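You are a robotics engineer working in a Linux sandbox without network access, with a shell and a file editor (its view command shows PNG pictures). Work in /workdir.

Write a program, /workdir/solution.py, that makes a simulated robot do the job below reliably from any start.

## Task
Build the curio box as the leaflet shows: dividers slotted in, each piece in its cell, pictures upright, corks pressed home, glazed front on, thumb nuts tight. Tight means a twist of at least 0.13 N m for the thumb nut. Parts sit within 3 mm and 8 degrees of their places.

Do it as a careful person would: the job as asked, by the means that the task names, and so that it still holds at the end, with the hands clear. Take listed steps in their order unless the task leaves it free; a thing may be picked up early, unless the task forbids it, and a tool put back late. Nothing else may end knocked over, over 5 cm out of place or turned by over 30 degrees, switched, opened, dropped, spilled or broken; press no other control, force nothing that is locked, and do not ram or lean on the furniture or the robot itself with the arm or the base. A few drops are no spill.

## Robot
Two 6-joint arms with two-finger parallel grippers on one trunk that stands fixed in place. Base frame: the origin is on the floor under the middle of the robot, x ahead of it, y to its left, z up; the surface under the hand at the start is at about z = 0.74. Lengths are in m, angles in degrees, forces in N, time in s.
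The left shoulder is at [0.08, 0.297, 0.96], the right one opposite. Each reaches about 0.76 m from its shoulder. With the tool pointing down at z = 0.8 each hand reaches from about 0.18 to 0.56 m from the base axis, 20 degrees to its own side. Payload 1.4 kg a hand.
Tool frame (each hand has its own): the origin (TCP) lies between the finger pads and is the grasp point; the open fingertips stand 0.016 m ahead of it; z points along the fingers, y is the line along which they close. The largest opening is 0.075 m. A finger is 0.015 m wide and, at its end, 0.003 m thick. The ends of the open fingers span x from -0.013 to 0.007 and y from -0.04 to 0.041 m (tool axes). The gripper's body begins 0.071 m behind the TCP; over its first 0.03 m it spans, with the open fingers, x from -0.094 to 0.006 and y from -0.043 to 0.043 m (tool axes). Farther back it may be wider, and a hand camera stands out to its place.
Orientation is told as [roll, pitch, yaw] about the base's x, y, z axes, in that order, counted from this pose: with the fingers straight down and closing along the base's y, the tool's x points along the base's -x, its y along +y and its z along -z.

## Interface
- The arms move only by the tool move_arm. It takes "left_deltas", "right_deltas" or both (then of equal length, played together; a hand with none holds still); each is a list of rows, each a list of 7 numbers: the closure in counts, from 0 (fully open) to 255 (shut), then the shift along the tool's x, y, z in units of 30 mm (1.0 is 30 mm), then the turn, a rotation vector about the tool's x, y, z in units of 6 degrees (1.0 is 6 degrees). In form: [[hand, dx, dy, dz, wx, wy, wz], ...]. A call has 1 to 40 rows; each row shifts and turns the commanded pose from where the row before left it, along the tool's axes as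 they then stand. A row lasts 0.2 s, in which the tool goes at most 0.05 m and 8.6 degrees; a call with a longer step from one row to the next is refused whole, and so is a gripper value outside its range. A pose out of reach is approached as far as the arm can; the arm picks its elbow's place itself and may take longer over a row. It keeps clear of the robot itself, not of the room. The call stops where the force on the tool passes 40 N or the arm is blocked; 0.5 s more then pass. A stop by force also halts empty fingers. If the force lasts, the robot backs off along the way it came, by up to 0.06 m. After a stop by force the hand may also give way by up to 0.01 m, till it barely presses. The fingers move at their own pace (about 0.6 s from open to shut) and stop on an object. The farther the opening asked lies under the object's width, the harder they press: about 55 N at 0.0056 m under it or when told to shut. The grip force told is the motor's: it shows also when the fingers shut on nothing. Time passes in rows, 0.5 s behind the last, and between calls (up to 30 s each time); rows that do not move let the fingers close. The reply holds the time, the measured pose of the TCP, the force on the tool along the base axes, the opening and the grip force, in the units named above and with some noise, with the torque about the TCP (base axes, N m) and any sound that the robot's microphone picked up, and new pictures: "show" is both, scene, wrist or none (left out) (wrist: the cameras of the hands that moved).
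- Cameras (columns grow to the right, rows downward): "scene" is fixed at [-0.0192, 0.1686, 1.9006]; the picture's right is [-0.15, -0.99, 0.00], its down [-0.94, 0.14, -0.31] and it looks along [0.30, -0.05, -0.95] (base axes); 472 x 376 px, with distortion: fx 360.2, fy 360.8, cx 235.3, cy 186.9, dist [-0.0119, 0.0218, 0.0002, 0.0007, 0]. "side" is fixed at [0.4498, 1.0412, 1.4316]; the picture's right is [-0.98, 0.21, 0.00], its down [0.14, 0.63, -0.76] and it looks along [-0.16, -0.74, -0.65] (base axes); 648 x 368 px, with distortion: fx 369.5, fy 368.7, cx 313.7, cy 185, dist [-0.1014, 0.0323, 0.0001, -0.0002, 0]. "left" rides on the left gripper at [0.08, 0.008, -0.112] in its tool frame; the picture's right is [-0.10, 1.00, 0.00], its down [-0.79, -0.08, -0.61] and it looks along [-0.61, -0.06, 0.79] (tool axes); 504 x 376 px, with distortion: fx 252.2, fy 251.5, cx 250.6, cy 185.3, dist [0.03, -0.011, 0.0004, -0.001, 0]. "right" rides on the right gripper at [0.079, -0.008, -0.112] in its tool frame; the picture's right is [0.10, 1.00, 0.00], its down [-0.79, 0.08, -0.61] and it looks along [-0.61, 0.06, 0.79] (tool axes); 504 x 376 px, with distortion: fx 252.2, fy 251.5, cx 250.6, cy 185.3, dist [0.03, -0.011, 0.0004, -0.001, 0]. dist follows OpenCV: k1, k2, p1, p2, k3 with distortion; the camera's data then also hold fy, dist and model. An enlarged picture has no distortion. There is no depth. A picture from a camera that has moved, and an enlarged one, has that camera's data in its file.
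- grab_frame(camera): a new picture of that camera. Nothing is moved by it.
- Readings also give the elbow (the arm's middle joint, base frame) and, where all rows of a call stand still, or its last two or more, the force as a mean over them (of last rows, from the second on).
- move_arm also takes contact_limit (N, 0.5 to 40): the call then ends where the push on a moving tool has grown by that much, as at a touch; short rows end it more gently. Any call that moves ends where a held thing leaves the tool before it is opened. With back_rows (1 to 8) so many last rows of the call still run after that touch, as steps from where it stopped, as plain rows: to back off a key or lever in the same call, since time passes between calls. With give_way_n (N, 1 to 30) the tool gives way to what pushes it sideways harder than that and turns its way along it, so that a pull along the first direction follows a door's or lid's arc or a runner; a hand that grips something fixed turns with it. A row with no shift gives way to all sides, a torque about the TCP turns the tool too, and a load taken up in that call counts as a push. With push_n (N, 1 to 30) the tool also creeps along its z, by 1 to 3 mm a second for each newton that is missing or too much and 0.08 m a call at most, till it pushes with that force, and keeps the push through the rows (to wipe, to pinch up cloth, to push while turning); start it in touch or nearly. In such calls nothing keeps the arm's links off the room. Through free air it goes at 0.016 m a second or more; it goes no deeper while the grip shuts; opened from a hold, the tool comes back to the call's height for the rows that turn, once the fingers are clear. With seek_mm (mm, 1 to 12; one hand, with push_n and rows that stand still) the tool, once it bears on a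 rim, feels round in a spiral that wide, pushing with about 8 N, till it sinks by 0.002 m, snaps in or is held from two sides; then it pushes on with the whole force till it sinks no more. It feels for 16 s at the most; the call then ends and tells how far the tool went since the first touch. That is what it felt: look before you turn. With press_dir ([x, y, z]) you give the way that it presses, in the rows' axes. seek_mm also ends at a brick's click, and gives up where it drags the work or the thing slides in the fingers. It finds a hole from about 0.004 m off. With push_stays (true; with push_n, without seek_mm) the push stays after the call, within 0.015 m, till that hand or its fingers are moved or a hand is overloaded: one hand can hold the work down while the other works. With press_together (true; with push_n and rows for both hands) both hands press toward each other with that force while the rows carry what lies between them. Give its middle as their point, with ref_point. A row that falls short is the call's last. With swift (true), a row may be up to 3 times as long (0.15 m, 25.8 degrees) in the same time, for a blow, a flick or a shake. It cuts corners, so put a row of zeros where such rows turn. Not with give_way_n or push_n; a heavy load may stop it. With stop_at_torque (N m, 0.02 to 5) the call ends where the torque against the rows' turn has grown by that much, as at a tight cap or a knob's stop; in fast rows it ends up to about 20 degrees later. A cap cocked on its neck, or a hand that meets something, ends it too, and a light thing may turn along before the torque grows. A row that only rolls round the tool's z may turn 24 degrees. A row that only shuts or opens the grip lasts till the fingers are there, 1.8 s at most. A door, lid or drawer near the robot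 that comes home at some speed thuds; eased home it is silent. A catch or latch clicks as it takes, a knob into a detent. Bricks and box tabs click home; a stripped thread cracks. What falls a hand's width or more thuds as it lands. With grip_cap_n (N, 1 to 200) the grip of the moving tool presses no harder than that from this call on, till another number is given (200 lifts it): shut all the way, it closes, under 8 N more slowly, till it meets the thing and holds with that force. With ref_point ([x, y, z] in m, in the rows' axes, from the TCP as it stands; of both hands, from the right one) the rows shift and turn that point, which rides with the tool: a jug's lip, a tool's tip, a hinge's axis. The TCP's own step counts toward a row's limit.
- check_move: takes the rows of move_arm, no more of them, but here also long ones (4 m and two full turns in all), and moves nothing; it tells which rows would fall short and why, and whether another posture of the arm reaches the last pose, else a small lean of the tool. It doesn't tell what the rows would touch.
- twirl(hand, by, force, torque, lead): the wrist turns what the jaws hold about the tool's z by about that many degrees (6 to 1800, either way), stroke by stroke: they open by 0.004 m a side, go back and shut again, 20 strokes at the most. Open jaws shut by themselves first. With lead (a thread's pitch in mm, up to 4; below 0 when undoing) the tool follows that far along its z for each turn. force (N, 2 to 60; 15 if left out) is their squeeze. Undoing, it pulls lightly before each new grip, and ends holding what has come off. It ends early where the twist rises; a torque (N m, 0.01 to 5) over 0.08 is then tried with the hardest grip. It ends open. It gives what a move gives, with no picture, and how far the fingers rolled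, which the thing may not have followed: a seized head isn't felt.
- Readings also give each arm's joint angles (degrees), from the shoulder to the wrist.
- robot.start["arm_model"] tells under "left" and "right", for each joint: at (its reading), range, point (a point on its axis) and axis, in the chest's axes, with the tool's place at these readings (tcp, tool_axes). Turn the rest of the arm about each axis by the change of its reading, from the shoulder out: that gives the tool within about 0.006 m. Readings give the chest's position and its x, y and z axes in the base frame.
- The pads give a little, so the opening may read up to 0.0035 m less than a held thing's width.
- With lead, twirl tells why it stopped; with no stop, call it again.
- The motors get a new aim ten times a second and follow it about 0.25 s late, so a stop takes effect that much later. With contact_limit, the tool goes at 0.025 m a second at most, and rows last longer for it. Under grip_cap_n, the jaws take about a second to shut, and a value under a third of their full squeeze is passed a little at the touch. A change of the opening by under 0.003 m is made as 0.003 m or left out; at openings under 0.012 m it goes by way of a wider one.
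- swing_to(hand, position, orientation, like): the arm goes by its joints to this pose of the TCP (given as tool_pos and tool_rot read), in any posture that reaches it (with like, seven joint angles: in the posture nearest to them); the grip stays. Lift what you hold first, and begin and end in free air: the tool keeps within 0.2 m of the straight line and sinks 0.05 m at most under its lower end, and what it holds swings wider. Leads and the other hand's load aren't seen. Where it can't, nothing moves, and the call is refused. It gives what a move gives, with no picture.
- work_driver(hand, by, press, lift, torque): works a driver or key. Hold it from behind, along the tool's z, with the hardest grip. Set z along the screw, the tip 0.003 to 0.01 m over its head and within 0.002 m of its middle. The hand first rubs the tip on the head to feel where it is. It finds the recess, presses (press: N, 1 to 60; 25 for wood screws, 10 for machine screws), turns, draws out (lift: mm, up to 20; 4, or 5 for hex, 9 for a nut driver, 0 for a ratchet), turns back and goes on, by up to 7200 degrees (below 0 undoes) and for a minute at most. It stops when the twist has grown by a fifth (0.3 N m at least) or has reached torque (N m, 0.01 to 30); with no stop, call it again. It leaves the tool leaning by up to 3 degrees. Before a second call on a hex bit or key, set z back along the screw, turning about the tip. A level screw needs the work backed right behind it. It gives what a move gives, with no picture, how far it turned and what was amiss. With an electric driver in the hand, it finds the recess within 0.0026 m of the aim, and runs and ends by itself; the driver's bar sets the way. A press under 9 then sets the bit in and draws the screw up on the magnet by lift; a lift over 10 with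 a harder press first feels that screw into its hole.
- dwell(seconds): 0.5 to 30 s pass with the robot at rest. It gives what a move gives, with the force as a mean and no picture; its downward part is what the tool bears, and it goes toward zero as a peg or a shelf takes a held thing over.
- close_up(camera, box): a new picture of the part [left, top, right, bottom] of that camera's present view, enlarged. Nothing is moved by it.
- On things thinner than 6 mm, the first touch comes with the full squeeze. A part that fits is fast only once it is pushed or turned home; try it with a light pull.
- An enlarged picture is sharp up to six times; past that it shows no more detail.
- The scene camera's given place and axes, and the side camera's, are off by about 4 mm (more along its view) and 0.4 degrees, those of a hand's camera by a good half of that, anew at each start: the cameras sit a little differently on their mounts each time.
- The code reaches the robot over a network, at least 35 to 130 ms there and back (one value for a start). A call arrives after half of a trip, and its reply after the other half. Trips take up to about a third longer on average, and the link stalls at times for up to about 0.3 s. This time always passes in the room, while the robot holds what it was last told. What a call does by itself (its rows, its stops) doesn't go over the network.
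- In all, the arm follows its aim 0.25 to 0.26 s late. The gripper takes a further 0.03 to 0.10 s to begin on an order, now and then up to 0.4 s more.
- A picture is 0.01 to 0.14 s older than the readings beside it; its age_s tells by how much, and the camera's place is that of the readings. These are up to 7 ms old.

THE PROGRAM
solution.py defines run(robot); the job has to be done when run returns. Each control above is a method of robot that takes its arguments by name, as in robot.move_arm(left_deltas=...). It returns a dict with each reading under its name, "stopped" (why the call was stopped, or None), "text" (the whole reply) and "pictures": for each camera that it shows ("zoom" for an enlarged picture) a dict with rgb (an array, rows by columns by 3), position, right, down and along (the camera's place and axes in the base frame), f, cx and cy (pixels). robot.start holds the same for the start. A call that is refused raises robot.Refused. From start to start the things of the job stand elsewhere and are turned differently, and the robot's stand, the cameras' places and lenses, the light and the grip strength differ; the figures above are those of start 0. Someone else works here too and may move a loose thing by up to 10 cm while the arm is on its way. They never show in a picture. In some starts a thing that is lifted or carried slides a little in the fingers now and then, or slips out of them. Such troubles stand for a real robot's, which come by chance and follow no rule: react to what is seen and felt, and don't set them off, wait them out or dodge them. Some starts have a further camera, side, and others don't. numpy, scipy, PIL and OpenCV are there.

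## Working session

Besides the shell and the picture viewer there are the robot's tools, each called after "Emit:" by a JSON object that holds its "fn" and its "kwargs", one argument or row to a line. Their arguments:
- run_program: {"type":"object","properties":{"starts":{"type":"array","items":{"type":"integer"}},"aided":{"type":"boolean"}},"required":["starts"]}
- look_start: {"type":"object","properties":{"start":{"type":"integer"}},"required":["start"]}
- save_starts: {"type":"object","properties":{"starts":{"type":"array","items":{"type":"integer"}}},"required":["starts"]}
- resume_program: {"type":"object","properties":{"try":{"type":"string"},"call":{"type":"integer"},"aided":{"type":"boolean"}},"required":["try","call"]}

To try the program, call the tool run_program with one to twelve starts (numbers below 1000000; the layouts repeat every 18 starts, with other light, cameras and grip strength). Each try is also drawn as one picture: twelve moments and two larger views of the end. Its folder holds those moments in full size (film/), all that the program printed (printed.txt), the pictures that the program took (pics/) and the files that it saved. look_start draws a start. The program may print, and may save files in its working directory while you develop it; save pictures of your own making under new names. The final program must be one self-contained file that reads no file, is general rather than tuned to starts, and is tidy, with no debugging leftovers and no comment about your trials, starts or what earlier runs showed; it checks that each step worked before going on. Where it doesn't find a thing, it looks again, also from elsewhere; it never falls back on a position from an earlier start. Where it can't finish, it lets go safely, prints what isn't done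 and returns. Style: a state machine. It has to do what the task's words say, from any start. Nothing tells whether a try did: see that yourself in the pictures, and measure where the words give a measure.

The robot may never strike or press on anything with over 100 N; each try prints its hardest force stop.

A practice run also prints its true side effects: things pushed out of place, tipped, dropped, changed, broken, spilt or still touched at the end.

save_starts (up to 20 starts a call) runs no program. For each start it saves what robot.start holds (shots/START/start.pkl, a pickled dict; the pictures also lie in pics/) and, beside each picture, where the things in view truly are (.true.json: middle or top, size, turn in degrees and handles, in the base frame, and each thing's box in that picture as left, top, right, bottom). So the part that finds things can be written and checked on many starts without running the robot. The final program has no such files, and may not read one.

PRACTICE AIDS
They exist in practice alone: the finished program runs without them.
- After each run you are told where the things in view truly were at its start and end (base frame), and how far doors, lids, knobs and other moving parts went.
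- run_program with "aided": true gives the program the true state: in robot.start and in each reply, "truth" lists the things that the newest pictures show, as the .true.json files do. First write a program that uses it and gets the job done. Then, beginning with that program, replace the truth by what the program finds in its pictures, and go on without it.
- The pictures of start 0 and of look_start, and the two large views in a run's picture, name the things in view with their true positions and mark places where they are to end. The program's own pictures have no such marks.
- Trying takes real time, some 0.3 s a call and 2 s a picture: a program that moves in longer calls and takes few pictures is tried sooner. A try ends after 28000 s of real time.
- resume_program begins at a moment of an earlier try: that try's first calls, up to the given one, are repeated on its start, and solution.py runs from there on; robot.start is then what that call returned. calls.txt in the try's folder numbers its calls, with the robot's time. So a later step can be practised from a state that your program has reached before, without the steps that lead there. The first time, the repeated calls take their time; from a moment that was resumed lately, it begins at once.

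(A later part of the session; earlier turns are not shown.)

```bash
cd /workdir && cat src/p7*.py && cat src/p8*.py
```

```text
# ---------------------------------------------------------------------------------------------
# Finding things on the mat

BENCH = np.array([[0.12, -0.66], [0.88, 0.84]])


def tint(colour, mat=MAT):
    """How a colour differs from the mat's: two shares of hue and a lesser one of brightness."""
    r, g, b = np.moveaxis(np.log((colour + 25.0) / (np.asarray(mat) + 25.0)), -1, 0)
    return np.stack([r - g, b - g, 0.4 * (r + g + b) / 3], -1).astype(np.float32)


def mat_colour(colours):
    """Of the hues that many of these colours have, the greenest is the mat's."""
    colours = colours[colours.max(-1) > 60]
    if len(colours) < 100:
        return np.array(MAT, float)
    hues = np.clip(np.round(tint(colours)[:, :2] / 0.01), -60, 60).astype(int) + 60
    counts = cv2.GaussianBlur(np.histogram2d(*hues.T, bins=np.arange(122))[0], (0, 0), 1.5)
    modes = np.argwhere((counts == cv2.dilate(counts, np.ones((7, 7)))) & (counts > 0.2 * counts.max()))
    return np.median(colours[norm(hues - modes[modes.sum(1).argmin()]) < 4], axis=0)


class Overview:
    """The tints that one camera sees over a part of the table, as a map in the plane of the small parts.
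    The pictures after the first are close-ups, which count where they show no glare."""
    CELL, LEVEL = 1.5 * MM, TABLE_Z + 12 * MM

    def __init__(self, pictures, area, hiding=()):
        self.pictures, self.eye = pictures, pictures[0].pose[:3, 3]
        x, y = np.meshgrid(*(np.arange(low, high, self.CELL) for low, high in area.T), indexing="ij")
        self.points = np.dstack([x, y, 0 * x + self.LEVEL])
        whole = pictures[0].sample(pictures[0].pixels(self.points))
        self.seen, colour = pictures[0].inside(pictures[0].pixels(self.points)), whole.copy()
        for tile in pictures[1:]:
            pixels = tile.pixels(self.points)
            values = tile.sample(pixels)
            inside = tile.inside(pixels, 1) & self.seen & (values[..., :2].min(-1) < 235)
            if inside.sum() > 100:
                colour[inside] = values[inside] * np.median((whole[inside] + 1) / (values[inside] + 1), axis=0)
        self.hide(hiding)
        tints = tint(colour * MAT / mat_colour(colour[self.seen][::5]))
        plain = (self.seen & (norm(tints[..., :2]) < 0.06) & (abs(tints[..., 2]) < 0.2)).astype(np.float32)
        sums = cv2.blur(np.dstack([tints * plain[..., None], plain]), (75, 75))
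        self.tints = tints - sums[..., :3] / (sums[..., 3:] + 0.03)
        self.bare = self.seen & (norm(self.tints * [1, 1, 0.4]) < 0.07)

    def outline(self):
        """Points around the mat, which goes on behind the edge of the robot's plate."""
        points = self.points[cv2.erode(self.bare.astype(np.uint8), np.ones((13, 13))) > 0]
        if len(points) < 100:
            raise Trouble("the mat isn't seen")
        points = np.vstack([points, points[points[:, 0] < 0.24] * [0, 1, 1] + [0.156, 0, 0]])
        return points[ConvexHull(points[:, :2]).vertices]

    def keep_to(self, outline):
        """Leaves out what lies beyond an outline, and returns its inside."""
        inside = cv2.fillConvexPoly(np.zeros(self.seen.shape, np.uint8), self.cell(outline)[:, ::-1].astype(np.int32), 1)
        self.seen &= cv2.dilate(inside, np.ones((13, 13))) > 0
        return inside

    def hide(self, bodies, margin=2):
        """Leaves out what these bodies cover."""
        covered = np.zeros(self.seen.shape, np.uint8)
        for corners in (apply(pose, solid.corners()) for pose, solids in bodies for solid in solids):
            reach = (self.LEVEL - self.eye[2]) / np.minimum(corners[:, 2:] - self.eye[2], -5 * MM)
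            cells = self.cell(self.eye + (corners - self.eye) * reach)
            cv2.fillConvexPoly(covered, cv2.convexHull(cells[:, ::-1].astype(np.int32)), 1)
        self.seen = self.seen & (cv2.dilate(covered, np.ones((2 * margin + 1,) * 2)) == 0)

    def cell(self, points):
        return np.round((points[..., :2] - self.points[0, 0, :2]) / self.CELL).astype(int)

    def share(self, mask, point):
        """How much of a small patch around the point, as the camera sees it, the mask holds."""
        i, j = np.clip(self.cell(self.eye + (point - self.eye) * (self.LEVEL - self.eye[2]) / (point - self.eye)[2]),
                       4, np.subtract(mask.shape, 5))
        return mask[i - 4:i + 5, j - 4:j + 5].mean()

    def render(self, pose, solids, step):
        """The model's tints on a patch of the map, where it covers it, and the patch's first cell."""
        corners = apply(pose, np.vstack([solid.corners() for solid in solids]))
        cells = self.cell(self.eye + (corners - self.eye) * (self.LEVEL - self.eye[2]) / (corners[:, 2:] - self.eye[2]))
        first = cells.min(0) - 3 * step
        x, y = np.meshgrid(*(self.points[0, 0, k] + np.arange(first[k], cells[:, k].max() + 4 * step, step) * self.CELL
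                             for k in range(2)), indexing="ij")
        rays = np.c_[x.ravel(), y.ravel(), 0 * x.ravel() + self.LEVEL] - self.eye
        colour = cast([(pose, solids)], self.eye, rays)[0].reshape(*x.shape, 3)
        cover = cv2.dilate(np.isfinite(colour[..., 0]).astype(np.float32), np.ones((5, 5)))
        return cv2.GaussianBlur(np.nan_to_num(tint(colour)), (0, 0), 0.6), cover, first

    def match(self, pose, solids, reach, step=1):
        """Slides the model up to `reach`. Gives its best likeness to the map, up to 1, and its pose there."""
        (model, cover, first), slide = self.render(pose, solids, step), int(reach / self.CELL / step)
        rows, columns = (first[k] + np.arange(-slide, model.shape[k] + slide) * step for k in range(2))
        i, j = np.ix_(np.clip(rows, 0, self.seen.shape[0] - 1), np.clip(columns, 0, self.seen.shape[1] - 1))
        known = (self.seen[i, j] & (i == rows[:, None]) & (j == columns)).astype(np.float32)
        tints = self.tints[i, j] * known[..., None]
        if solids is LEAFLET:
            tints, model = (known * ~self.bare[i, j])[..., None], np.minimum(norm(model) / 0.1, 1)[..., None]
        common, own, other = (cv2.matchTemplate(a, b, cv2.TM_CCORR) for a, b in (
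            (tints, model), (0.3 + 0.7 * known, (model**2).sum(-1)), ((tints**2).sum(-1), cover)))
        likeness = 2 * common / (own + other + 1e-6)
        best = np.array(np.unravel_index(likeness.argmax(), likeness.shape))
        return float(likeness.max()), shifted(pose, np.r_[(best - slide) * step * self.CELL, 0])

    def best(self, poses, solids, reach, step=1):
        return max((self.match(pose, solids, reach, step) for pose in poses), key=lambda match: match[0])

    def find_large(self, solids, before=None):
        """The likeness and the pose of a large thing. Of its two ways round, it keeps the one that it had `before`."""
        middle, yaw = self.points.mean((0, 1)), 0.0 if before is None else yaw_of(before)
        pose = self.best([on_table(*middle[:2], yaw + wrap(k * 10 * DEG, np.pi)) for k in range(18)], solids, 0.75, 4)[1]
        flips = (0, np.pi) if before is None else (0,)
        pose = self.best([pose @ at(yaw=flip + a * DEG) for flip in flips for a in (-4, 0, 4)], solids, 0.05, 3)[1]
        return self.best([pose @ at(yaw=a * DEG) for a in (-2, -1, 0, 1, 2)], solids, 0.012, 2)

    def blobs(self):
        """The middles and radii of the patches that differ from the mat. By their hue alone, they stand out from shadows too."""
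        found = []
        for foreign in (~self.bare, norm(self.tints[..., :2]) > 0.1):
            foreign = cv2.morphologyEx((foreign & self.seen).astype(np.uint8), cv2.MORPH_CLOSE, np.ones((3, 3)))
            depth = cv2.GaussianBlur(cv2.distanceTransform(foreign, cv2.DIST_L2, 5), (0, 0), 2) * self.CELL
            for i, j in np.argwhere((depth > 3.5 * MM) & (depth == cv2.dilate(depth, np.ones((15, 15))))):
                here = on_table(*self.points[i, j, :2])
                if all(gap_xy(here, other) > 8 * MM for other, _ in found):
                    found.append((here, depth[i, j]))
        return found

    def find_small(self, models):
        """For each spot on the mat that is as large as a part, the likeness and the pose of each model."""
        spots = []
        for here, radius in self.blobs():
            spot = {}
            for name, solids in models.items():
                spot[name] = self.match(here, solids, 12 * MM)
                if "block" in name and radius > 7 * MM and spot[name][0] > 0.4:
                    pose = self.best([spot[name][1] @ at(yaw=a) for a in ROUND[:12]], solids, 5 * MM)[1]
                    likeness, pose = self.best([pose @ at(yaw=a * DEG) for a in range(-6, 7, 3)], solids, 3 * MM)
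                    tile = min(self.pictures[1:] or self.pictures, key=lambda tile: np.abs(tile.pixels(pose[:3, 3]) / tile.size - 0.5).max())
                    drawn, pose = read_block(tile, pose, name)
                    spot[name] = likeness - 0.17 * (drawn < 0.62), pose
                elif "block" in name:
                    spot[name] = 0.0, here
            spots.append((*max(spot.values(), key=lambda match: match[0]), spot))
        spots.sort(key=lambda spot: -spot[0])
        return [spot for k, (likeness, pose, spot) in enumerate(spots)
                if likeness > 0.55 and all(gap_xy(pose, better[1]) > 19 * MM for better in spots[:k])]


def scan(robot, camera, whole, area):
    """A fixed camera's picture, followed by close-ups that cover the area at about a pixel a millimetre."""
    x, y = np.meshgrid(*(np.arange(low, high, 0.02) for low, high in area.T))
    points = np.c_[x.ravel(), y.ravel(), 0 * x.ravel() + TABLE_Z]
    pixels = whole.pixels(points)
    pixels = pixels[whole.inside(pixels)]
    size = whole.size / np.clip(norm(points.mean(0) - whole.pose[:3, 3]) / whole.focal[0] / MM, 1, 6)
    pictures = [whole]
    if len(pixels):
        low, span = pixels.min(0), np.ptp(pixels, axis=0)
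        counts = np.maximum(np.ceil(span / (0.92 * size)), 1)
        for index in np.unique(np.minimum((pixels - low) // ((span + 1) / counts), counts - 1), axis=0):
            corner = np.clip(low + (index + 0.5) * span / counts - size / 2, 0, whole.size - size)
            pictures.append(enlarged(robot, camera, whole, corner, corner + size))
    return pictures


def read_block(picture, pose, name, reach=5, turns=(-6, 0, 6)):
    """Finds the drawing on a block's top within `reach` steps of 1.25 mm, any side up and at these further turns (degrees).
    Gives how well it matches at best, and the block's pose for that."""
    drawing = np.array([[float(digit) for digit in row] for row in DRAWINGS[name.split()[0]].split()], np.float32)
    drawing = cv2.resize(drawing, None, fx=2, fy=2, interpolation=cv2.INTER_CUBIC)
    x, y = np.meshgrid(np.arange(-9.5 - reach, 10 + reach) * 1.25, np.arange(13.5 + reach, -14 - reach, -1) * 1.25)
    options = []
    for turn in np.add.outer([0, 90, 180, 270], turns).ravel() * DEG:
        turned = pose @ at(yaw=turn)
        blue = picture.sample(picture.pixels(apply(turned, np.dstack([x, y, 0 * x + 26]) * MM)))[..., 2]
        likeness = cv2.matchTemplate(cv2.GaussianBlur(blue, (0, 0), 0.7), drawing, cv2.TM_CCOEFF_NORMED)
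        row, column = np.unravel_index(likeness.argmax(), likeness.shape)
        options.append((float(likeness.max()), turned @ at((column - reach) * 1.25 * MM, (reach - row) * 1.25 * MM)))
    return max(options, key=lambda option: option[0])


def read_reel(picture, pose):
    """The name of the reel at this pose, by whether its thread is redder than its flange; None if no thread shows."""
    pixels = np.stack(np.meshgrid(*(np.arange(2.0, size - 2, 4) for size in picture.size)), -1)
    flange, _, thread, _ = model = reel_model(THREAD["red"])
    shown = cast([(pose, model)], picture.pose[:3, 3], picture.rays(pixels).reshape(-1, 3))[0].reshape(*pixels.shape[:2], 3)
    masks = [cv2.erode((shown == colour).all(-1).astype(np.uint8), np.ones((2, 2))) > 0 for colour in (thread.side, flange.top)]
    if masks[0].sum() < 10:
        return None
    colours = [np.median(picture.sample(pixels)[mask], axis=0) + 3 for mask in masks]
    note("  thread", masks[0].sum(), colours, np.log(colours[0][0] / colours[0][1] / colours[1][0] * colours[1][1]))  #D
    return "red reel" if colours[0][0] / colours[0][1] > colours[1][0] / colours[1][1] else "black reel"


# ---------------------------------------------------------------------------------------------
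# What is known of the bench

class Bench:
    """The poses of the case, the rack, the leaflet and the parts, and the ways to measure them.

    Of the fixed cameras, the one that looks down most steeply serves as the scene camera. `checked` lists the places
    that a hand's camera has looked at, each with the name of what it found there, or with None.
    """

    def __init__(self, robot):
        self.robot, self.parts, pictures = robot, kit(), robot.start["pictures"]
        self.camera = min((name for name in pictures if name not in SIDES), key=lambda name: pictures[name]["along"][2])
        self.case = self.rack = self.home = self.leaflet = self.mat = self.spaces = self.unseen = None
        self.fix, self.checked = np.eye(4), []

    def missing(self):
        return [part for part in self.parts if part.pose is None]

    def others(self, but=None):
        return [part for part in self.parts if part is not but and part.pose is not None]

    def stock(self):
        """The dividers in the rack."""
        return [part for part in self.others() if part.kind == "divider"
                and (np.abs((inv(self.rack) @ part.pose)[:2, 3]) < [0.15, 0.048]).all()]

    def bodies(self, but=None, rack=True):
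        parts = [part for part in self.others(but) if rack or part not in self.stock()]
        return [(self.case, CASE)] + [(self.rack, RACK)] * rack + [(part.pose, part.bulk) for part in parts]

    def covers(self):
        """All that stands on the mat, with the panes of the glazed front."""
        return self.bodies() + [(part.pose, FRONT_PANE) for part in self.others() if part.kind == "front"]

    def terrain(self, but=None, rack=True):
        if self.leaflet is None:
            return Terrain([])
        return Terrain(self.bodies(but, rack), self.leaflet, self.mat)

    def marks(self):
        """The case with the large parts that are built in."""
        return CASE + [Posed(part.goal, solid) for part in self.parts if part.placed and not part.small
                       for solid in part.solids]

    def in_case(self, pose):
        return (np.abs((inv(self.case) @ pose)[:2, 3]) < [0.135, 0.072]).all()

    def rack_marks(self):
        """The rack with the dividers that are in it."""
        return RACK + [Posed(inv(self.rack) @ part.pose, solid) for part in self.stock() for solid in part.solids]

    def move_case(self, pose):
        for part in self.others() if self.case is not None else ():
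            if self.in_case(part.pose):
                part.pose = pose @ inv(self.case) @ part.pose
< truncated lines 255-285 >
...160), (-95, 95), (0, 60)).corners()))
        fit = Fit([zoom], pose, self.marks(), [TABLE, (pose, contents)],
                  [0.005, 0.005, 0.01 if self.case is None else 1e-4, 1e-3, 1e-3, 0.03], reach=12)
        note("find_case", likeness, fit.score, inv(pose) @ fit.pose, inv(pose if self.case is None else self.case) @ fit.pose)  #D
        if likeness < 0.5 or fit.score < 0.35:
            raise Trouble("the case isn't found")
        if self.case is None:
            self.fix = levelled(fit.pose) @ inv(fit.pose)
            whole.pose = self.fix @ whole.told
        self.move_case(levelled(fit.pose))

    def find_leaflet(self, view, hiding):
        """Finds the leaflet, which faces the robot from behind the case."""
        fits = []
        for y in (-0.15, 0, 0.15):
            pose = on_table(self.case[0, 3] + 0.15, self.case[1, 3] + y)
            for reach, step in ((0.08, 4), (0.02, 2)):
                pose = view.match(pose, LEAFLET, reach, step)[1]
            fits += [Fit(view.pictures[:1], pose @ at(y=aside), LEAFLET, [TABLE, (self.case, CASE), *hiding],
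                         [0.01, 0.01, 0.001, 0.001, 0.001, 0.05], reach=8, blind=True) for aside in (0, -0.02, 0.02)]
        self.leaflet = levelled(max(fits, key=lambda fit: fit.score + 2 * view.match(levelled(fit.pose), LEAFLET, 3 * MM, 2)[0]).pose)
        note("leaflet", (self.leaflet - self.case)[:2, 3] / MM)  #D

    def survey(self, arms):
        """Finds everything that the scene camera shows."""
        whole, hiding = self.scene(), [PLATE] + [arm_body(arm) for arm in arms]
        self.find_case(whole, hiding)
        view = Overview(scan(self.robot, self.camera, whole, BENCH), BENCH, hiding)
        self.mat = view.outline()
        inland = cv2.erode(view.keep_to(self.mat), np.ones((21, 21)), borderValue=0) > 0
        self.spaces = view.points[::20, ::20][inland[::20, ::20]]
        view.hide([(self.case, self.marks())])
        likeness, rack = view.find_large(FULL_RACK if self.rack is None else self.rack_marks(), self.rack)
        if likeness < 0.5:
            raise Trouble("the rack isn't found")
        self.move_rack(rack)
        view.hide([(rack, FULL_RACK)], 3)
        front = next(part for part in self.parts if part.kind == "front")
        if not front.placed and (front.pose is None or not self.in_case(front.pose)):
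            likeness, pose = view.find_large(FRONT)
            front.pose = None if likeness < 0.5 else self.case @ front.goal if self.in_case(pose) else pose
            view.hide([(pose, FRONT_PANE)] * (likeness > 0.5), 3)
        if self.leaflet is None:
            self.find_leaflet(view, hiding)
        view.hide([(self.leaflet, EASEL)], 3)
        self.unseen = view.points[::10, ::10][(inland & ~(view.seen & view.bare))[::10, ::10]]
        self.assign(view, [part for part in self.parts if part.small and not part.placed])

    def assign(self, view, parts):
        """Shares out the spots in a view among these parts. One that gets none stays where it was, unless that place is bare or taken."""
        def known(spot):
            pose = max(spot.values(), key=lambda match: match[0])[1]
            return next((name for place, name in self.checked[::-1] if gap_xy(place, pose) < 0.012), "")

        spots = [spot for spot in view.find_small({part.name: part.solids for part in parts}) if known(spot) is not None]
        scores = np.full((len(parts), len(spots) + len(parts)), 0.58)
        for row, part in zip(scores, parts):
            row[:len(spots)] = [spot[part.name][0] + 0.3 * (known(spot) == part.name)
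                                + 0.06 * (part.pose is not None and gap_xy(part.pose, spot[part.name][1]) < 0.02) for spot in spots]
        columns = linear_sum_assignment(scores, maximize=True)[1]
        poses = {part: spots[column][part.name][1] for part, column in zip(parts, columns) if column < len(spots)}
        for part in parts:
            if part in poses:
                part.pose = poses[part]
            elif part.pose is not None and (view.share(view.seen & view.bare, apply(part.pose, part.middle)) > 0.5
                                            or any(gap_xy(part.pose, pose) < 0.02 for pose in poses.values())):
                part.pose = None
        note("assign", len(spots), [p.name for p in parts if p.pose is None], np.sort(scores.max(1))[:3])  #D

    def disturbed(self):
        """Whether the scene picture shows bare mat where something should be. Small parts that are gone count as missing."""
        view = Overview([self.scene()], BENCH)
        gone = [part for part in self.others() if part.small and not part.placed
                and view.share(view.bare, apply(part.pose, part.middle)) > 0.65]
        for part in gone:
            note("gone", part.name, part.pose[:2, 3] / MM)  #D
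            part.pose = None
        points = [apply(self.case, [x, y, 0.02]) for x in (-0.12, 0.12) for y in (-0.055, 0.055)]
        points += [apply(self.rack, [x, y, 0.012]) for x in (-0.135, 0.135) for y in (-0.03, 0.03)]
        points += [apply(part.pose, [x, y, 0.006]) for part in self.others() if part.kind == "front"
                   for x in (-0.133, 0.133) for y in (-0.07, 0.07)]
        shares = [view.share(view.bare, point) for point in points]
        if max(shares) > 0.4: note("disturbed", max(shares), points[int(np.argmax(shares))] / MM)  #D
        return bool(gone) or max(shares) > 0.65

    def sight(self, arm, hiding=(), fix=None):
        """A picture of the hand's camera and the tool's pose, both set right by the case that it shows, or else by `fix`."""
        picture = arm.picture()
        scenery = [TABLE, arm.hand(), *hiding] + [(part.pose, part.bulk) for part in self.parts if part.placed and part.small]
        best = None
        for reach in (9, 26):
            fit = Fit([picture], self.case, self.marks(), scenery, np.array([0.004] * 3 + [0.01] * 3) * reach / 9,
                      axes=arm.pose, reach=reach, rounds=(4, 3, 2, 2))
            best = fit if best is None or fit.score > best.score + 0.05 else best
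            if best.score > 0.55:
                break
        self.score = best.score, best.count  #D
        if best.score < 0.45: keep("sight", picture, best, scenery)  #D
        if best.score > (0.3 if fix is None else 0.4):
            fix = self.case @ inv(best.pose)
        elif fix is None:
            raise Trouble("the hand's camera doesn't show the case where it was")
        picture.pose = fix @ picture.pose
        return picture, fix @ arm.pose

    def follow_case(self, arm, tool, share=1.0):
        """Moves the case toward where the arm's readings put it, given the tool's pose from a sight."""
        self.move_case(blend(self.case, levelled(arm.pose @ inv(tool) @ self.case), share))

    def close_fit(self, arm, picture, tool, part, pose, sigma, axes=None, scenery=(), depths=(-4, -2, 2, 4)):
        """Fits a small part to a close-up. `sigma` holds in the tool's axes unless others are given."""
        zoom = close_up(self.robot, arm.side, picture, part.around(pose, 1.3))
        middle, scenery = apply(pose, part.middle), [arm.hand(tool, 1.0), *scenery]
        variants = [shifted(pose, unit(middle - zoom.pose[:3, 3]) * depth * MM) for depth in depths]
        fit = Fit([zoom], pose, part.bulk, scenery, sigma, axes=frame(tool[:3, :3] if axes is None else axes, middle),
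                  reach=24, blind=True, rounds=(5, 4, 3, 2), variants=variants)
        keep("close", zoom, fit, scenery, fit.score < 0.5)  #D
        return fit

    def find_rack(self, picture, hiding):
        """Measures the rack in a picture of a hand's camera. Tells whether it shows it standing on the mat."""
        around = [self.rack @ at(x * MM, y * MM, 0, turn * DEG)
                  for x in (-14, 0, 14) for y in range(-18, 19, 6) for turn in range(-6, 7, 3)]
        fits = []
        for reach, variants in ((14, ()), (8, around)):
            if not fits or fits[0].score < 0.55:
                fits.append(Fit([picture], self.rack, self.rack_marks(), [TABLE, *hiding], [0.01, 0.01, 1e-4, 1e-3, 1e-3, 0.05],
                                reach=reach, variants=variants))
        fit = max(fits, key=lambda fit: fit.score)
        note("  rack", [fit.score for fit in fits], fit.count, inv(self.rack) @ fit.pose, "home", inv(self.home) @ fit.pose)  #D
        keep("rack", picture, fit, [TABLE, *hiding], fit.score < 0.6)  #D
        if fit.score > 0.35:
            self.move_rack(levelled(fit.pose))
        return fit.score > 0.35

    def guesses(self, arm, picture, part):
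        """What may stand at a small part's place on the mat: the likeliest parts, one of a kind, with their poses."""
        here, best = levelled(part.pose), {}
        view = Overview([picture], here[:2, 3] + np.array([[-0.09], [0.09]]), [arm.hand(), (self.rack, RACK), (self.case, CASE)])
        for rival in {rival.name: rival for rival in self.parts + [part] if rival.small and not rival.placed}.values():
            if rival.kind == "block":
                drawn, pose = read_block(picture, here, rival.name, 17, range(-42, 43, 6))
                likeness = (drawn + view.match(pose, rival.solids, 3 * MM)[0]) / 2
            else:
                likeness, pose = view.match(here, rival.solids, 0.016)
            likeness += 0.03 * (rival is part) + 0.07 * (rival.kind == part.kind)
            if likeness > best.get(rival.kind, [0.55])[0]:
                best[rival.kind] = likeness, rival, pose
        note("  locate", part.name, [(g[1].name, g[0], (inv(here) @ g[2])[:2, 3] / MM) for g in best.values()])  #D
        ranked = sorted(best.values(), key=lambda guess: -guess[0])
        return [(rival, pose) for likeness, rival, pose in ranked if likeness > ranked[0][0] - 0.12 or rival.kind == part.kind]

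    def hover_fit(self, arm, picture, part, pose):
        scenery = [TABLE, arm.hand()] + (self.bodies(part) if not part.small or self.in_case(pose) else [(self.case, CASE)])
        sigma = [0.002 if part.kind == "divider" else 0.006, 0.006, 0.001, 0.002, 0.002, 1e-4 if part.turns is ROUND else 0.05]
        fit = Fit([picture], pose, part.solids, scenery, sigma, reach=16 if part.kind == "front" else 6)
        note("  hover", fit.score, fit.count, inv(pose) @ fit.pose)  #D
        keep("hover", picture, fit, scenery, fit.score < 0.4)  #D
        return fit

    def verify(self, arm, picture, part, guesses):
        """The best fit of a small part to a close-up, from these guesses at its pose."""
        rough = sorted((self.hover_fit(arm, picture, part, pose) for pose in guesses), key=lambda fit: -fit.score)
        tried, fits = [], []
        for pose in [fit.pose for fit in rough] + guesses[:1]:
            if all(fit.score < 0.7 and gap_xy(pose, other) > 1.5 * MM for fit, other in zip(fits, tried)):
                tried.append(pose)
                fits.append(self.close_fit(arm, picture, arm.pose, part, pose, [0.003] * 3 + [0.002, 0.002, 1e-4 if part.turns is ROUND else 0.03],
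                                           np.eye(3), self.bodies(part) if self.in_case(pose) else ()))
                note("  close", fits[-1].score, fits[-1].count, inv(pose) @ fits[-1].pose)  #D
        return max(fits, key=lambda fit: fit.score)

    def locate(self, arm, part):
        """Measures a part with the hand's camera. Returns the part that it turns out to be, or None where it shows none."""
        picture = arm.picture()
        if not part.small:
            if part in self.stock() and not self.find_rack(picture, [arm.hand()]):
                return None
            fit = self.hover_fit(arm, picture, part, part.pose)
            if fit.score < 0.4:
                return None
            part.pose = fit.pose
            return part
        inside = self.in_case(part.pose)
        for found, guess in [(part, part.pose)] if inside else self.guesses(arm, picture, part):
            fit = self.verify(arm, picture, found, [guess] + [levelled(part.pose)] * (not inside and found.kind != "block"))
            if fit.score > (0.45 if found.kind == "block" else 0.55):
                if found.kind == "reel":
                    name = read_reel(fit.views[0].picture, fit.pose)
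                    found = next((reel for reel in self.parts if reel.name == name and not reel.placed), found)
                self.checked.append((fit.pose, found.name))
                part.pose, found.pose = found.pose, fit.pose
                return found
        return None

    def in_place(self, arm, part, goal):
        """Where the hand's camera shows a part that should be at this pose in the case; None where it doesn't show it there."""
        try:
            picture, tool = self.sight(arm, [(goal, part.bulk)])
        except Trouble:
            return None
        if part.small:
            fit = self.close_fit(arm, picture, tool, part, goal, [0.002] * 3 + [0.02, 0.02, 0.02 if part.kind == "block" else 1e-4],
                                 np.eye(3), self.bodies(part), ())
        else:
            scenery = [TABLE, arm.hand(tool)] + self.bodies(part)
            fit = Fit([picture], goal, part.solids, scenery, [0.001, 0.001, 0.003, 0.01, 0.02, 0.005], reach=5)
            keep("check", picture, fit, scenery, fit.score < 0.5)  #D
        note("  offset", fit.score, fit.count, inv(goal) @ fit.pose, self.score)  #D
        return fit.pose if fit.score > 0.3 else None

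    def hiding_places(self):
        """Groups of points on the free mat, the largest first: those that the scene camera hasn't shown bare, then all."""
        terrain = Terrain(self.covers(), self.leaflet, self.mat)
        for points in (self.unseen, self.spaces):
            points = points[[terrain.clearance(point[None] - 8 * MM * UP, 7) > 0 for point in points]]
            while len(points):
                near = norm(points[:, None] - points) < 0.09
                near = near[near.sum(1).argmax()]
                yield points[near][::1 + near.sum() // 12]
                points = points[~near]

    def stages(self, part):
        """Places to put a part down on its way: free slots for a short divider, free spots on the mat for a small part."""
        if part.name == "short divider":
            return [self.case @ twin.goal for twin in self.parts if twin.name == part.name and twin is not part
                    and not any(gap_xy(other.pose, self.case @ twin.goal) < 0.01 for other in self.others() if other.name == part.name)]
        terrain, spots = self.terrain(), []
        disc = np.array([[r * np.cos(a), r * np.sin(a), 0.002] for r in (0.008, 0.02, 0.032) for a in ROUND])
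        for x, y, _ in sorted(self.spaces, key=lambda space: norm(space[:2] - [0.33, 0])) if part.small else ():
            if len(spots) < 20 and terrain.clearance(apply(on_table(x, y), disc), 7):
                spots.append(on_table(x, y))
        return [spot @ at(yaw=yaw) for spot in spots for yaw in (ROUND[::2] if part.kind == "block" else [0])]
```

```bash
cd /workdir && sed -n 50,92p src/p8*.py; cat src/pb*.py | sed -n 1,260p
```

```text
    def rack_marks(self):
        """The rack with the dividers that are in it."""
        return RACK + [Posed(inv(self.rack) @ part.pose, solid) for part in self.stock() for solid in part.solids]

    def move_case(self, pose):
        for part in self.others() if self.case is not None else ():
            if self.in_case(part.pose):
                part.pose = pose @ inv(self.case) @ part.pose
        self.case = pose

    def move_rack(self, pose):
        if self.rack is None:
            self.rack = self.home = pose
            for part, (_, (x, y)) in zip(self.parts, RACK_SLOTS):
                part.pose = pose @ at(x * MM, y * MM, 5 * MM)
        for part in self.stock():
            part.pose = pose @ inv(self.rack) @ part.pose
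        self.rack = pose

    def move_all(self, change):
        """Corrects all that the scene camera has told."""
        self.fix, self.case, self.rack, self.home, self.leaflet = (
            change @ pose for pose in (self.fix, self.case, self.rack, self.home, self.leaflet))
        self.mat, self.spaces, self.unseen = (apply(change, points) for points in (self.mat, self.spaces, self.unseen))
        for part in self.others():
            part.pose = change @ part.pose

    def scene(self):
        picture = Picture(self.robot.grab_frame(camera=self.camera)["pictures"][self.camera])
        picture.pose = self.fix @ picture.told
        return picture

    def find_case(self, whole, hiding):
        """Finds the case in the scene picture. The first time, its size also tells the camera's true height."""
        view = Overview([whole], BENCH, hiding)
        view.keep_to(view.outline())
        contents = [Posed(part.goal, solid) for part in self.parts if part.placed and part.small for solid in part.solids]
        likeness, pose = view.find_large(self.marks() + contents, self.case)
        zoom = close_up(self.robot, self.camera, whole, apply(pose, block_hull((-160, 160), (-95, 95), (0, 60)).corners()))
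        fit = Fit([zoom], pose, self.marks(), [TABLE, (pose, contents)],
                  [0.005, 0.005, 0.01 if self.case is None else 1e-4, 1e-3, 1e-3, 0.03], reach=12)
        note("find_case", likeness, fit.score, inv(pose) @ fit.pose, inv(pose if self.case is None else self.case) @ fit.pose)  #D


# ---------------------------------------------------------------------------------------------
# The job

PARKED = {side: np.array([sign * 80, 5, 94, 72, 0, 0]) * DEG for side, sign in zip(SIDES, (1, -1))}


def calibration_views(arm, case, terrain, count):
    """Joint readings, as different as can be, at which the hand's camera shows the case."""
    views = []
    for yaw, lean, bank, distance, x in itertools.product((0, -35, 35, -70, 70), (20, 0, 40), (0, -20, 20),
                                                          (0.22, 0.19, 0.26), (0, -0.06, 0.06)):
        axes = pointing(bearing(arm.side, case[:3, 3]) + yaw * DEG, lean * DEG, bank * DEG)
        pose = looking_at(arm, apply(case, [x, 0, 0.02]), axes, distance)
        q = arm.angles(pose)
        if arm.slack(q) > 4 * DEG and terrain.clearance(body_points(arm, q) - UP * 0.03, 12):
            views.append(q)
    chosen = views[:1]
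    while len(chosen) < min(count, len(views)):
        chosen.append(max(views, key=lambda q: norm((chosen - q) * [3, 2, 1.5, 1, 1, 0.6]).min()))
    return chosen


def learn_from_view(arm, known):
    """Takes the case and the fingers in the hand's picture into the calibration, which has had `known` such views."""
    calibration, picture, best = arm.calibration, arm.picture(), None
    for roll in (0, -3, 3, -6, 6) if known < 3 else (0,):
        start = picture.pose @ at(yaw=roll * DEG) @ inv(picture.pose) @ calibration.case()
        fit = Fit([picture], start, CASE, [TABLE, arm.hand()], [0.02] * 3 + [0.1] * 3, axes=arm.pose,
                  reach=56 if known < 2 else 30, rounds=(8, 6, 4, 3, 2, 2))
        best = fit if best is None or fit.score > best.score else best
        if best.score > 0.75:
            break
    note("  view", known, best.score, best.count, inv(arm.pose) @ best.pose @ inv(calibration.case()) @ arm.pose)  #D
    keep("view", picture, best, [TABLE, arm.hand()], best.score < 0.65)  #D
    if best.score < 0.65 or not calibration.update(arm.side, arm.q, best, calibration.case, [0.5 * MM] * 3 + [0.1 * DEG] * 3):
        return False
    picture.pose, ends, roots = arm.camera, finger_models(75, FINGER), finger_models(75)
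    fit = Fit([picture], arm.pose, ends[:6] + ends[8:14], [TABLE, (arm.pose, roots[6:8] + roots[14:] + [PALM])],
              [0.004] * 3 + [0.002] * 3, reach=0 if known else 12)
    note("  fingers", fit.score, inv(arm.pose) @ fit.pose)  #D
    if fit.score > 0.6:
        calibration.update(arm.side, arm.q, fit, lambda state: calibration.tool(arm.side, arm.q, state),
                           [0.3 * MM] * 3 + [5 * DEG] * 3)
    return True


class Job:
    """The state machine. Each state does one step, checks it, and returns the next state.

    `part` is the part in work, `route` its way, and `held` its pose in the tool's frame while it is in the jaws.
    """
    TRIES = 20

    def __init__(self, robot):
        self.robot, self.bench, self.calibration = robot, Bench(robot), Calibration()
        self.arms = [Arm(robot, side, self.calibration) for side in SIDES]
        self.part, self.route, self.held, self.origin, self.calibrated = self.bench.parts[0], None, None, None, False

    def run(self):
        state = self.survey
        state = resumed(self, state)  #D
        while state:
            try:
                entered(self, state)  #D
                state = state()
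            except (Trouble, self.robot.Refused) as trouble:
                print(f"{self.part.name}: {trouble}")
                note("TROUBLE", self.part.name, str(trouble))  #D
                self.part.failed += [self.route] * (state in (self.approach, self.drag, self.grip, self.put_down, self.insert))
                state = self.retry(self.recover) if state != self.finish else None
            except Exception:  #D
                state = crashed(self)  #D
        undone = [part.name for part in self.bench.parts if not part.done]
        print("Not done: " + ", ".join(undone) if undone else "The curio box is built.")

    def retry(self, state, count=1):
        """Counts a try at the part in work, and leads on to this state while tries are left."""
        self.part.tries += count
        return state if self.part.tries <= self.TRIES else self.finish

    def other(self, arm):
        return self.arms[arm is self.arms[0]]

    def swing(self, arm, q):
        waypoints = plan_swing(arm, q, self.bench.terrain(), self.other(arm))
        if waypoints is None:
            raise Trouble(f"the {arm.side} arm has no free way")
        arm.swing(*waypoints, pause=2)

    def go(self, arm, pose):
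        self.swing(arm, arm.angles(pose))

    def park(self, *arms):
        for arm in sorted(arms, key=lambda arm: -arm.pose[2, 3]):
            if np.abs(arm.q - PARKED[arm.side]).max() > 8 * DEG:
                self.swing(arm, PARKED[arm.side])
            if not arm.in_step or norm((arm.command - arm.reading)[:3, 3]) > 0.012:
                arm.get_in_step()

    def look_from(self, arm, pose):
        self.park(self.other(arm))
        arm.jaws(0.075)
        self.go(arm, pose)

    def look_again(self, arms, points):
        """Brings a hand's camera to another view of these points, a new one with each try. Returns its arm, if there is one."""
        options = viewpoints(arms, points, self.bench.terrain(self.part))[:12]
        if not options:
            return None
        arm, pose = options[5 * self.part.tries % len(options)]
        self.look_from(arm, pose)
        return arm

    def hover(self):
        route = self.route
        self.park(self.other(route.arm))
        route.arm.jaws(0 if route.deed == "drag" else self.part.opening(route.touch), grip_cap_n=200)
        self.go(route.arm, raised(self.part.pose @ route.touch, 0.07 if route.deed == "drag" else HOVER))

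    def take_hold(self):
        """Comes down on the part and shuts the jaws on it."""
        part, route, arm = self.part, self.route, self.route.arm
        self.origin = part.pose @ route.touch
        arm.settle(raised(self.origin, 0.027), 1.5 * MM, 3 * MM)
        arm.nudge(self.origin, pause=1)
        arm.settle(self.origin, 1.2 * MM)
        note("  at grip", inv(self.origin) @ arm.pose, arm.force)  #D
        arm.jaws(0, grip_cap_n=40 if part.small else 200)
        note("  shut", arm.width / MM, arm.reply[arm.side + "_finger_force"], inv(self.origin) @ arm.pose, arm.force)  #D
        if not self.holds() or arm.width > part.width(route.grip) + 3 * MM:
            raise Trouble("the jaws haven't shut on it")

    def holds(self):
        return self.route.arm.width > max(self.part.width(self.route.grip) - 5 * MM, MM)

    def let_go(self, pose, opening=16 * MM):
        """Opens the jaws on a part that stands at this pose, and draws the hand up."""
        arm = self.route.arm
        arm.swing(inverse(arm.side, blend(arm.command, arm.reading, 0.7)))
        arm.jaws(max(arm.width + RELEASE + MM, opening))
        self.part.pose, self.held, arm.load = pose, None, NO_LOAD
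        arm.line(raised(arm.pose, 0.06))

    def follow_case(self, before):
        """Keeps the route's end in the case, which stood at `before`."""
        if self.bench.in_case(self.bench.case @ inv(before) @ self.route.end):
            self.route = self.route._replace(end=self.bench.case @ inv(before) @ self.route.end)

    def inspect(self, goal, arm=None):
        """Makes sure that the part has this pose in the case. Looks from where this arm is, and from other sides if need be."""
        part, poses = self.part, []
        top = apply(goal, part.points[part.points[:, 2] > part.points[:, 2].max() - MM]) + 3 * MM * UP
        for _ in range(4):
            arm = arm or self.look_again(self.arms, top)
            pose = arm and self.bench.in_place(arm, part, goal)
            note("  true", true_of(part.name, part.pose))  #D
            if pose is not None and norm(apply(pose, part.points) - apply(goal, part.points)).max() < 3.5 * MM:
                return
            poses += [pose] * (pose is not None)
            part.tries, arm = part.tries + 1, None
            if len(poses) == 2:
                break
        part.pose, part.placed = poses[-1] if poses else None, False
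        raise Trouble("it isn't in its place")

    # The states

    def survey(self):
        self.park(*self.arms)
        self.bench.survey(self.arms)
        if not self.calibrated:
            return self.calibrate
        return self.search if self.bench.missing() else self.choose

    def calibrate(self):
        bench = self.bench
        self.calibration.expect_case(bench.case)
        for arm in self.arms:
            self.park(self.other(arm))
            known = 0
            for q in calibration_views(arm, bench.case, bench.terrain(), 12):
                if known < 7:
                    self.swing(arm, q)
                    arm.swing(pause=6 if known < 2 else 0)
                    known += learn_from_view(arm, known)
            if known < 4:
                raise Trouble(f"the {arm.side} camera doesn't show the case")
        note("calibrated", inv(bench.case) @ self.calibration.case(), self.calibration.state[:20] / MM, self.calibration.state[20:40] / MM)  #D
        bench.move_all(self.calibration.case() @ inv(bench.case))
        self.calibrated = True
        return self.search if bench.missing() else self.choose

    def search(self):
        """Looks with the hands' cameras for the parts that the scene camera doesn't show."""
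        bench = self.bench
        for points in bench.hiding_places():
            wanted = [part for part in bench.missing() if part.small]
            if not wanted:
                break
            arm = self.look_again(self.arms, points)
            if arm:
                picture = arm.picture()
                area = points[:, :2].mean(0) + np.array([[-0.15], [0.15]])
                view = Overview([picture], area, [PLATE, arm.hand(), (bench.leaflet, EASEL)])
                view.keep_to(bench.mat)
                view.hide(bench.covers(), 3)
                note("  search", points.mean(0) / MM, len(points))  #D
                keep("search", picture)  #D
                bench.assign(view, wanted)
        if bench.missing():
            bench.checked = [(pose, name) for pose, name in bench.checked if name]
        return self.choose

    def choose(self):
        """Takes up the next part of the leaflet, and of several like pieces the one that is easiest to get."""
        bench = self.bench
        waiting = [part for part in bench.parts if not part.done]
        if not waiting:
            return self.finish
        part = waiting[0]
        if part.name == "short divider":
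            part = max((twin for twin in waiting if twin.name == part.name), key=lambda twin: gap_xy(bench.case @ twin.goal, bench.rack))
        self.part = part
        if part.placed:
            return self.press if part.kind == "cork" else self.screw
        pieces = [twin for twin in waiting if twin.name == part.name and twin.pose is not None]
        if not pieces or bench.disturbed():
            return self.retry(self.survey, 1 if pieces else 4)
        stages, routes = bench.stages(part), {}
        for piece in pieces:
            router = Router(self.arms, part, bench.case @ part.goal, bench.terrain(piece))
            route = router.best(piece.pose, stages)
            if route is None and part.small and not any(routes.values()):
                route = plan_drag(self.arms, part, piece.pose, router)
            note("  route", piece.pose[:2, 3] / MM, route and (route.cost, route.deed, route.arm.side, np.arccos(-route.grip[2, 2]) / DEG, route.grip[0, 3] / MM, np.arcsin(route.touch[2, 1]) / DEG, route.end[:2, 3] / MM))  #D
            routes[piece] = route
        stock, handle = [piece for piece in pieces if piece in bench.stock()], None
        if stock and (astray(bench.rack, bench.home) or not all(routes.values())):
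            handle = min(bench.stock(), key=lambda piece: piece.pose[0, 3] + abs((inv(bench.rack) @ piece.pose)[0, 3]))
            if not any(route for piece, route in routes.items() if piece is not handle):
                shift = plan_shift(self.arms, bench, handle, [piece for piece in stock if piece is not handle] or stock)
                note("  shift", shift and (shift.cost, inv(bench.home) @ shift.end @ inv(handle.pose) @ bench.rack, np.arcsin(shift.touch[2, 1]) / DEG))  #D
                if shift:
                    self.part, self.route = handle, shift
                    return self.approach
        options = [(route.cost - 20 * bench.in_case(piece.pose) + 50 * (route.deed == "drag" or piece is handle), route, piece)
                   for piece, route in routes.items() if route]
        if not options:
            print(f"{part.name}: it is out of reach")
            return self.retry(self.survey, 3)
        _, self.route, piece = min(options, key=lambda option: option[0])
        part.pose, piece.pose = piece.pose, part.pose
        return self.approach

    def approach(self):
        """Brings the hand over the part and measures it, from a second side if need be."""
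        bench, part, route, arm, expected = self.bench, self.part, self.route, self.route.arm, self.part.pose
        self.hover()
```

```bash
cd /workdir && cat src/pb*.py | sed -n 260,490p
```

```text
        self.hover()
        found = bench.locate(arm, part)
        away = found is None and self.look_again([arm], apply(expected, part.outline[::1 + len(part.outline) // 12]))
        if away:
            found = bench.locate(arm, part)
        if found is None:
            if part.small:
                bench.checked.append((expected, None))
                part.pose = None
            return self.retry(self.survey)
        if found is not part or gap_yaw(part.pose, expected) > 12 * DEG or arm.slack(arm.angles(part.pose @ route.touch)) < DEG:
            return self.retry(self.choose)
        if away:
            self.hover()
        return {"drag": self.drag, "shift": self.shift}.get(route.deed, self.grip)

    def drag(self):
        """Draws a far part nearer, with a light touch on its far edge."""
        part, arm = self.part, self.route.arm
        start, way = part.pose @ self.route.touch, (self.route.end - part.pose)[:3, 3] * [1, 1, 0]
        note("  true", true_at(part.name, part.pose, self.robot))  #D
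        arm.line(raised(start, 0.02))
        arm.settle(raised(start, 0.008), MM, 2 * MM)
        note("  at drag", inv(start) @ arm.pose, arm.force)  #D
        press = 3
        arm.swing(*(arm.leaning(arm.angles(start), FINGERTIP, -UP * force) for force in np.linspace(0, press, 5)), pause=2)
        note("  touch", (arm.pose[:3, 3] - start[:3, 3]) / MM, arm.force, true_at(part.name, part.pose, self.robot))  #D
        before = arm.pose
        for share in np.arange(1, 4) / 3:
            arm.swing(*(arm.leaning(arm.angles(shifted(start, way * s)), FINGERTIP, -UP * press) for s in np.linspace(share - 1 / 3, share, 5)[1:]))
            note("  pulled", (arm.pose[:3, 3] - start[:3, 3]) / MM, arm.force, true_at(part.name, part.pose, self.robot))  #D
            keep("pull", arm.picture())  #D
        part.pose = levelled(shifted(part.pose, arm.pose[:3, 3] - before[:3, 3]))
        arm.line(raised(arm.pose, 0.01), raised(arm.pose, 0.06), step=15 * MM)
        note("  dragged", true_at(part.name, part.pose, self.robot))  #D
        return self.retry(self.choose)

    def shift(self):
        """Slides the rack over the mat, holding it by one of its dividers."""
        bench, part, route, arm = self.bench, self.part, self.route, self.route.arm
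        seat, end = inv(bench.rack) @ part.pose, route.end @ route.touch
        end = shifted(end, (route.end - end @ inv(route.grip))[:3, 3] * [1, 1, 0] - 2 * MM * UP)
        self.take_hold()
        note("  rack truth", true_rack(self.robot))  #D
        arm.line(end, step=8 * MM, turn=2 * DEG)
        arm.settle(end, 2 * MM, 4 * MM, 3)
        note("  shifted", inv(end) @ arm.pose, arm.force, arm.width / MM, true_rack(self.robot))  #D
        bench.move_rack(levelled(arm.pose @ inv(route.grip) @ inv(seat)))
        self.let_go(part.pose, 24 * MM)
        if not bench.find_rack(arm.picture(), [arm.hand()]):
            raise Trouble("the rack isn't where it was put")
        note("  rack truth", true_rack(self.robot))  #D
        return self.retry(self.choose)

    def grip(self):
        """Takes the part, lifts it and measures how it sits in the fingers."""
        bench, part, route, arm = self.bench, self.part, self.route, self.route.arm
        racked = part in bench.stock()
        self.take_hold()
        self.held = part.pinched(inv(arm.pose) @ part.pose, route.grip[:3, 1])
        part.pose, arm.load = None, apply(self.held, part.outline)
        if part.small:
            self.measure_held([0.002, 0.0005, 0.002, 0.01, 0.004, 0.01], (-4, -2, 2, 4))
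        arm.line(raised(self.origin, HOVER + 0.012), step=10 * MM)
        if part.small:
            self.measure_held([0.001, 0.0005, 0.001, 0.01, 0.004, 0.01], ())
        if not self.holds():
            raise Trouble("it hasn't come along")
        if racked:
            bench.find_rack(arm.picture(), [arm.hand(), (arm.pose @ self.held, part.bulk)])
        return self.carry()

    def carry(self):
        return self.put_down if self.route.deed == "stage" and self.part.small else self.insert

    def measure_held(self, sigma, depths):
        arm = self.route.arm
        fit = self.bench.close_fit(arm, arm.picture(), arm.pose, self.part, arm.pose @ self.held, sigma, depths=depths)
        note("  held", fit.score, fit.count, inv(arm.pose) @ fit.pose @ inv(self.held), "ideal", inv(arm.pose) @ fit.pose @ self.route.grip)  #D
        if fit.score > 0.45:
            self.held = inv(arm.pose) @ fit.pose

    def put_down(self):
        """Sets the part on the mat, from where it is taken again with another grip or by the other hand."""
        arm = self.route.arm
        target = self.route.end @ inv(self.held)
        self.go(arm, raised(target, HOVER))
        arm.settle(raised(target, 0.012), 2 * MM, 3 * MM)
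        arm.settle(raised(target, -0.003), 2 * MM, MM, 4)
        note("  down", inv(target) @ arm.pose, arm.force)  #D
        self.let_go(levelled(arm.pose @ self.held))
        return self.retry(self.choose)

    def insert(self):
        """Brings the part over its place and feeds it in."""
        bench, part, route, arm = self.bench, self.part, self.route, self.route.arm
        helper = None if part.small else self.other(arm)
        hover = raised(route.end, max(0.065, part.entry - part.goal[2, 3] + 0.04)) @ inv(self.held)
        higher = [raised(hover, rise) for rise in (0.09, 0.05) if part.kind == "divider"]
        self.go(arm, next((pose for pose in higher if arm.slack(arm.angles(pose)) > 3 * DEG), hover))
        if higher:
            arm.line(hover, step=15 * MM, pause=2)
        tool, before = bench.sight(arm, [(arm.pose @ self.held, part.bulk)])[1], bench.case
        note("  over", inv(tool) @ arm.pose, bench.score)  #D
        if gap_xy(tool, arm.pose) > 5 * MM:
            bench.follow_case(arm, tool)
            self.follow_case(before)
        insertion = Insertion(bench, arm, helper, part, self.held, self.route.end)
        if helper:
            stand = insertion.helper_pose(bench.terrain())
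            if stand is None:
                insertion.helper = None
            else:
                helper.jaws(0.075)
                self.go(helper, stand)
        insertion.straighten()
        seated = insertion.slot_in() if part.kind == "divider" else insertion.drop_in()
        self.held = insertion.held
        if not seated:
            if part.small:
                self.route = route._replace(deed="stage", end=self.origin @ inv(route.touch))
            raise Trouble("it doesn't go in")
        if part.kind == "nut":
            return self.start_nut
        self.let_go(insertion.goal)
        return self.check if route.deed == "insert" else self.retry(self.choose)

    def check(self):
        """Looks whether the part has stayed in its place."""
        part = self.part
        self.inspect(self.bench.case @ part.goal, self.route.arm)
        part.pose, part.placed, part.done = self.bench.case @ part.goal, True, part.kind != "cork"
        return self.choose

    def press(self):
        """Presses a cork home."""
        bench, cork = self.bench, self.part
        top, terrain, options = apply(cork.pose, [0, 0, 0.016]), bench.terrain(), []
        for arm, lean, yaw in itertools.product(self.arms, (15, 25, 35), (0, -25, 25)):
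            axes = pointing(bearing(arm.side, top) + yaw * DEG, lean * DEG)
            pose = frame(axes, top - axes @ FINGERTIP)
            options.append((strain(arm, raised(pose, 0.004), 0, terrain) + 0.2 * lean + 0.1 * abs(yaw) + (arm is not self.route.arm), arm, pose))
        cost, arm, pose = min(options, key=lambda option: option[0])
        note("  press with", cost, arm.side, np.arccos(-pose[2, 2]) / DEG, arm.angles(pose) / DEG)  #D
        if cost == np.inf:
            raise Trouble("no hand gets at it")
        self.park(self.other(arm))
        arm.jaws(0, grip_cap_n=200)
        self.go(arm, raised(pose, HOVER))
        if not press_cork(bench, arm, pose):
            raise Trouble("it hasn't gone home")
        cork.goal = at(*cork.goal[:2, 3], CORK_HOME * MM)
        cork.pose, cork.done = bench.case @ cork.goal, True
        return self.choose

    def start_nut(self):
        """Gives a nut its first turn before the jaws let go of it."""
        bench, nut, arm = self.bench, self.part, self.route.arm
        self.held, arm.load, nut.pose, nut.placed = None, NO_LOAD, bench.case @ nut.goal, True
        bench.follow_case(arm, bench.sight(arm)[1])
        screwing = Screwing(bench, arm, nut, self.route.grip)
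        if screwing.grasp():
            screwing.turn()
        screwing.back()
        return self.tighten(screwing)

    def screw(self):
        """Comes back to a nut that should be on its stud."""
        arm = self.route.arm
        self.inspect(self.part.pose)
        screwing = Screwing(self.bench, arm, self.part, self.route.grip)
        start = screwing.tool_at(0)
        self.park(self.other(arm))
        arm.jaws(NUT_OPENING)
        self.go(arm, raised(start, HOVER))
        arm.line(raised(start, 0.012))
        arm.settle(start)
        return self.tighten(screwing)

    def tighten(self, screwing):
        nut, arm, unseen = self.part, screwing.arm, 0
        for _ in range(int(3600 * DEG / screwing.angle)):
            unseen = 0 if screwing.measure() else unseen + 1
            if unseen > 3 or not screwing.grasp():
                raise Trouble("it isn't seen on its stud" if unseen else "the jaws have missed it")
            if screwing.turn():
                arm.jaws(NUT_OPENING)
                nut.goal = at(*nut.goal[:2, 3], NUT_SEATED * MM)
                nut.pose, nut.done = self.bench.case @ nut.goal, True
                arm.line(raised(arm.pose, 0.06), pause=2)
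                arm.get_in_step()
                return self.choose
            screwing.back()
        raise Trouble("it doesn't get tight")

    def recover(self):
        """Draws the hands up. A part that is still held goes on its way; else the bench is surveyed anew."""
        if self.held is not None and not self.holds():
            self.held, self.route.arm.load = None, NO_LOAD
        for arm in sorted(self.arms, key=lambda arm: -arm.pose[2, 3]):
            with contextlib.suppress(Trouble):
                if arm.pose[2, 3] < TABLE_Z + 0.11:
                    if arm.closure == 255 and arm.width > MM and not len(arm.load):
                        arm.jaws(arm.width + 0.012)
                    arm.line(raised(arm.pose, 0.05))
                self.park(arm)
        if self.held is None:
            return self.survey
        self.park(*self.arms)
        before = self.bench.case
        self.bench.find_case(self.bench.scene(), [PLATE] + [arm_body(arm) for arm in self.arms])
        self.follow_case(before)
        return self.carry()

    def finish(self):
        """Puts back what is still held, and takes the hands clear."""
        if self.held is not None:
            self.go(self.route.arm, raised(self.origin, HOVER))
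            self.route.arm.settle(raised(self.origin, 0.015))
            self.route.arm.settle(self.origin, 1.5 * MM, tries=3)
            self.let_go(self.route.arm.pose @ self.held)
        self.park(*self.arms)


def run(robot):
    robot = Logged(robot)  #D
    Job(robot).run()
```

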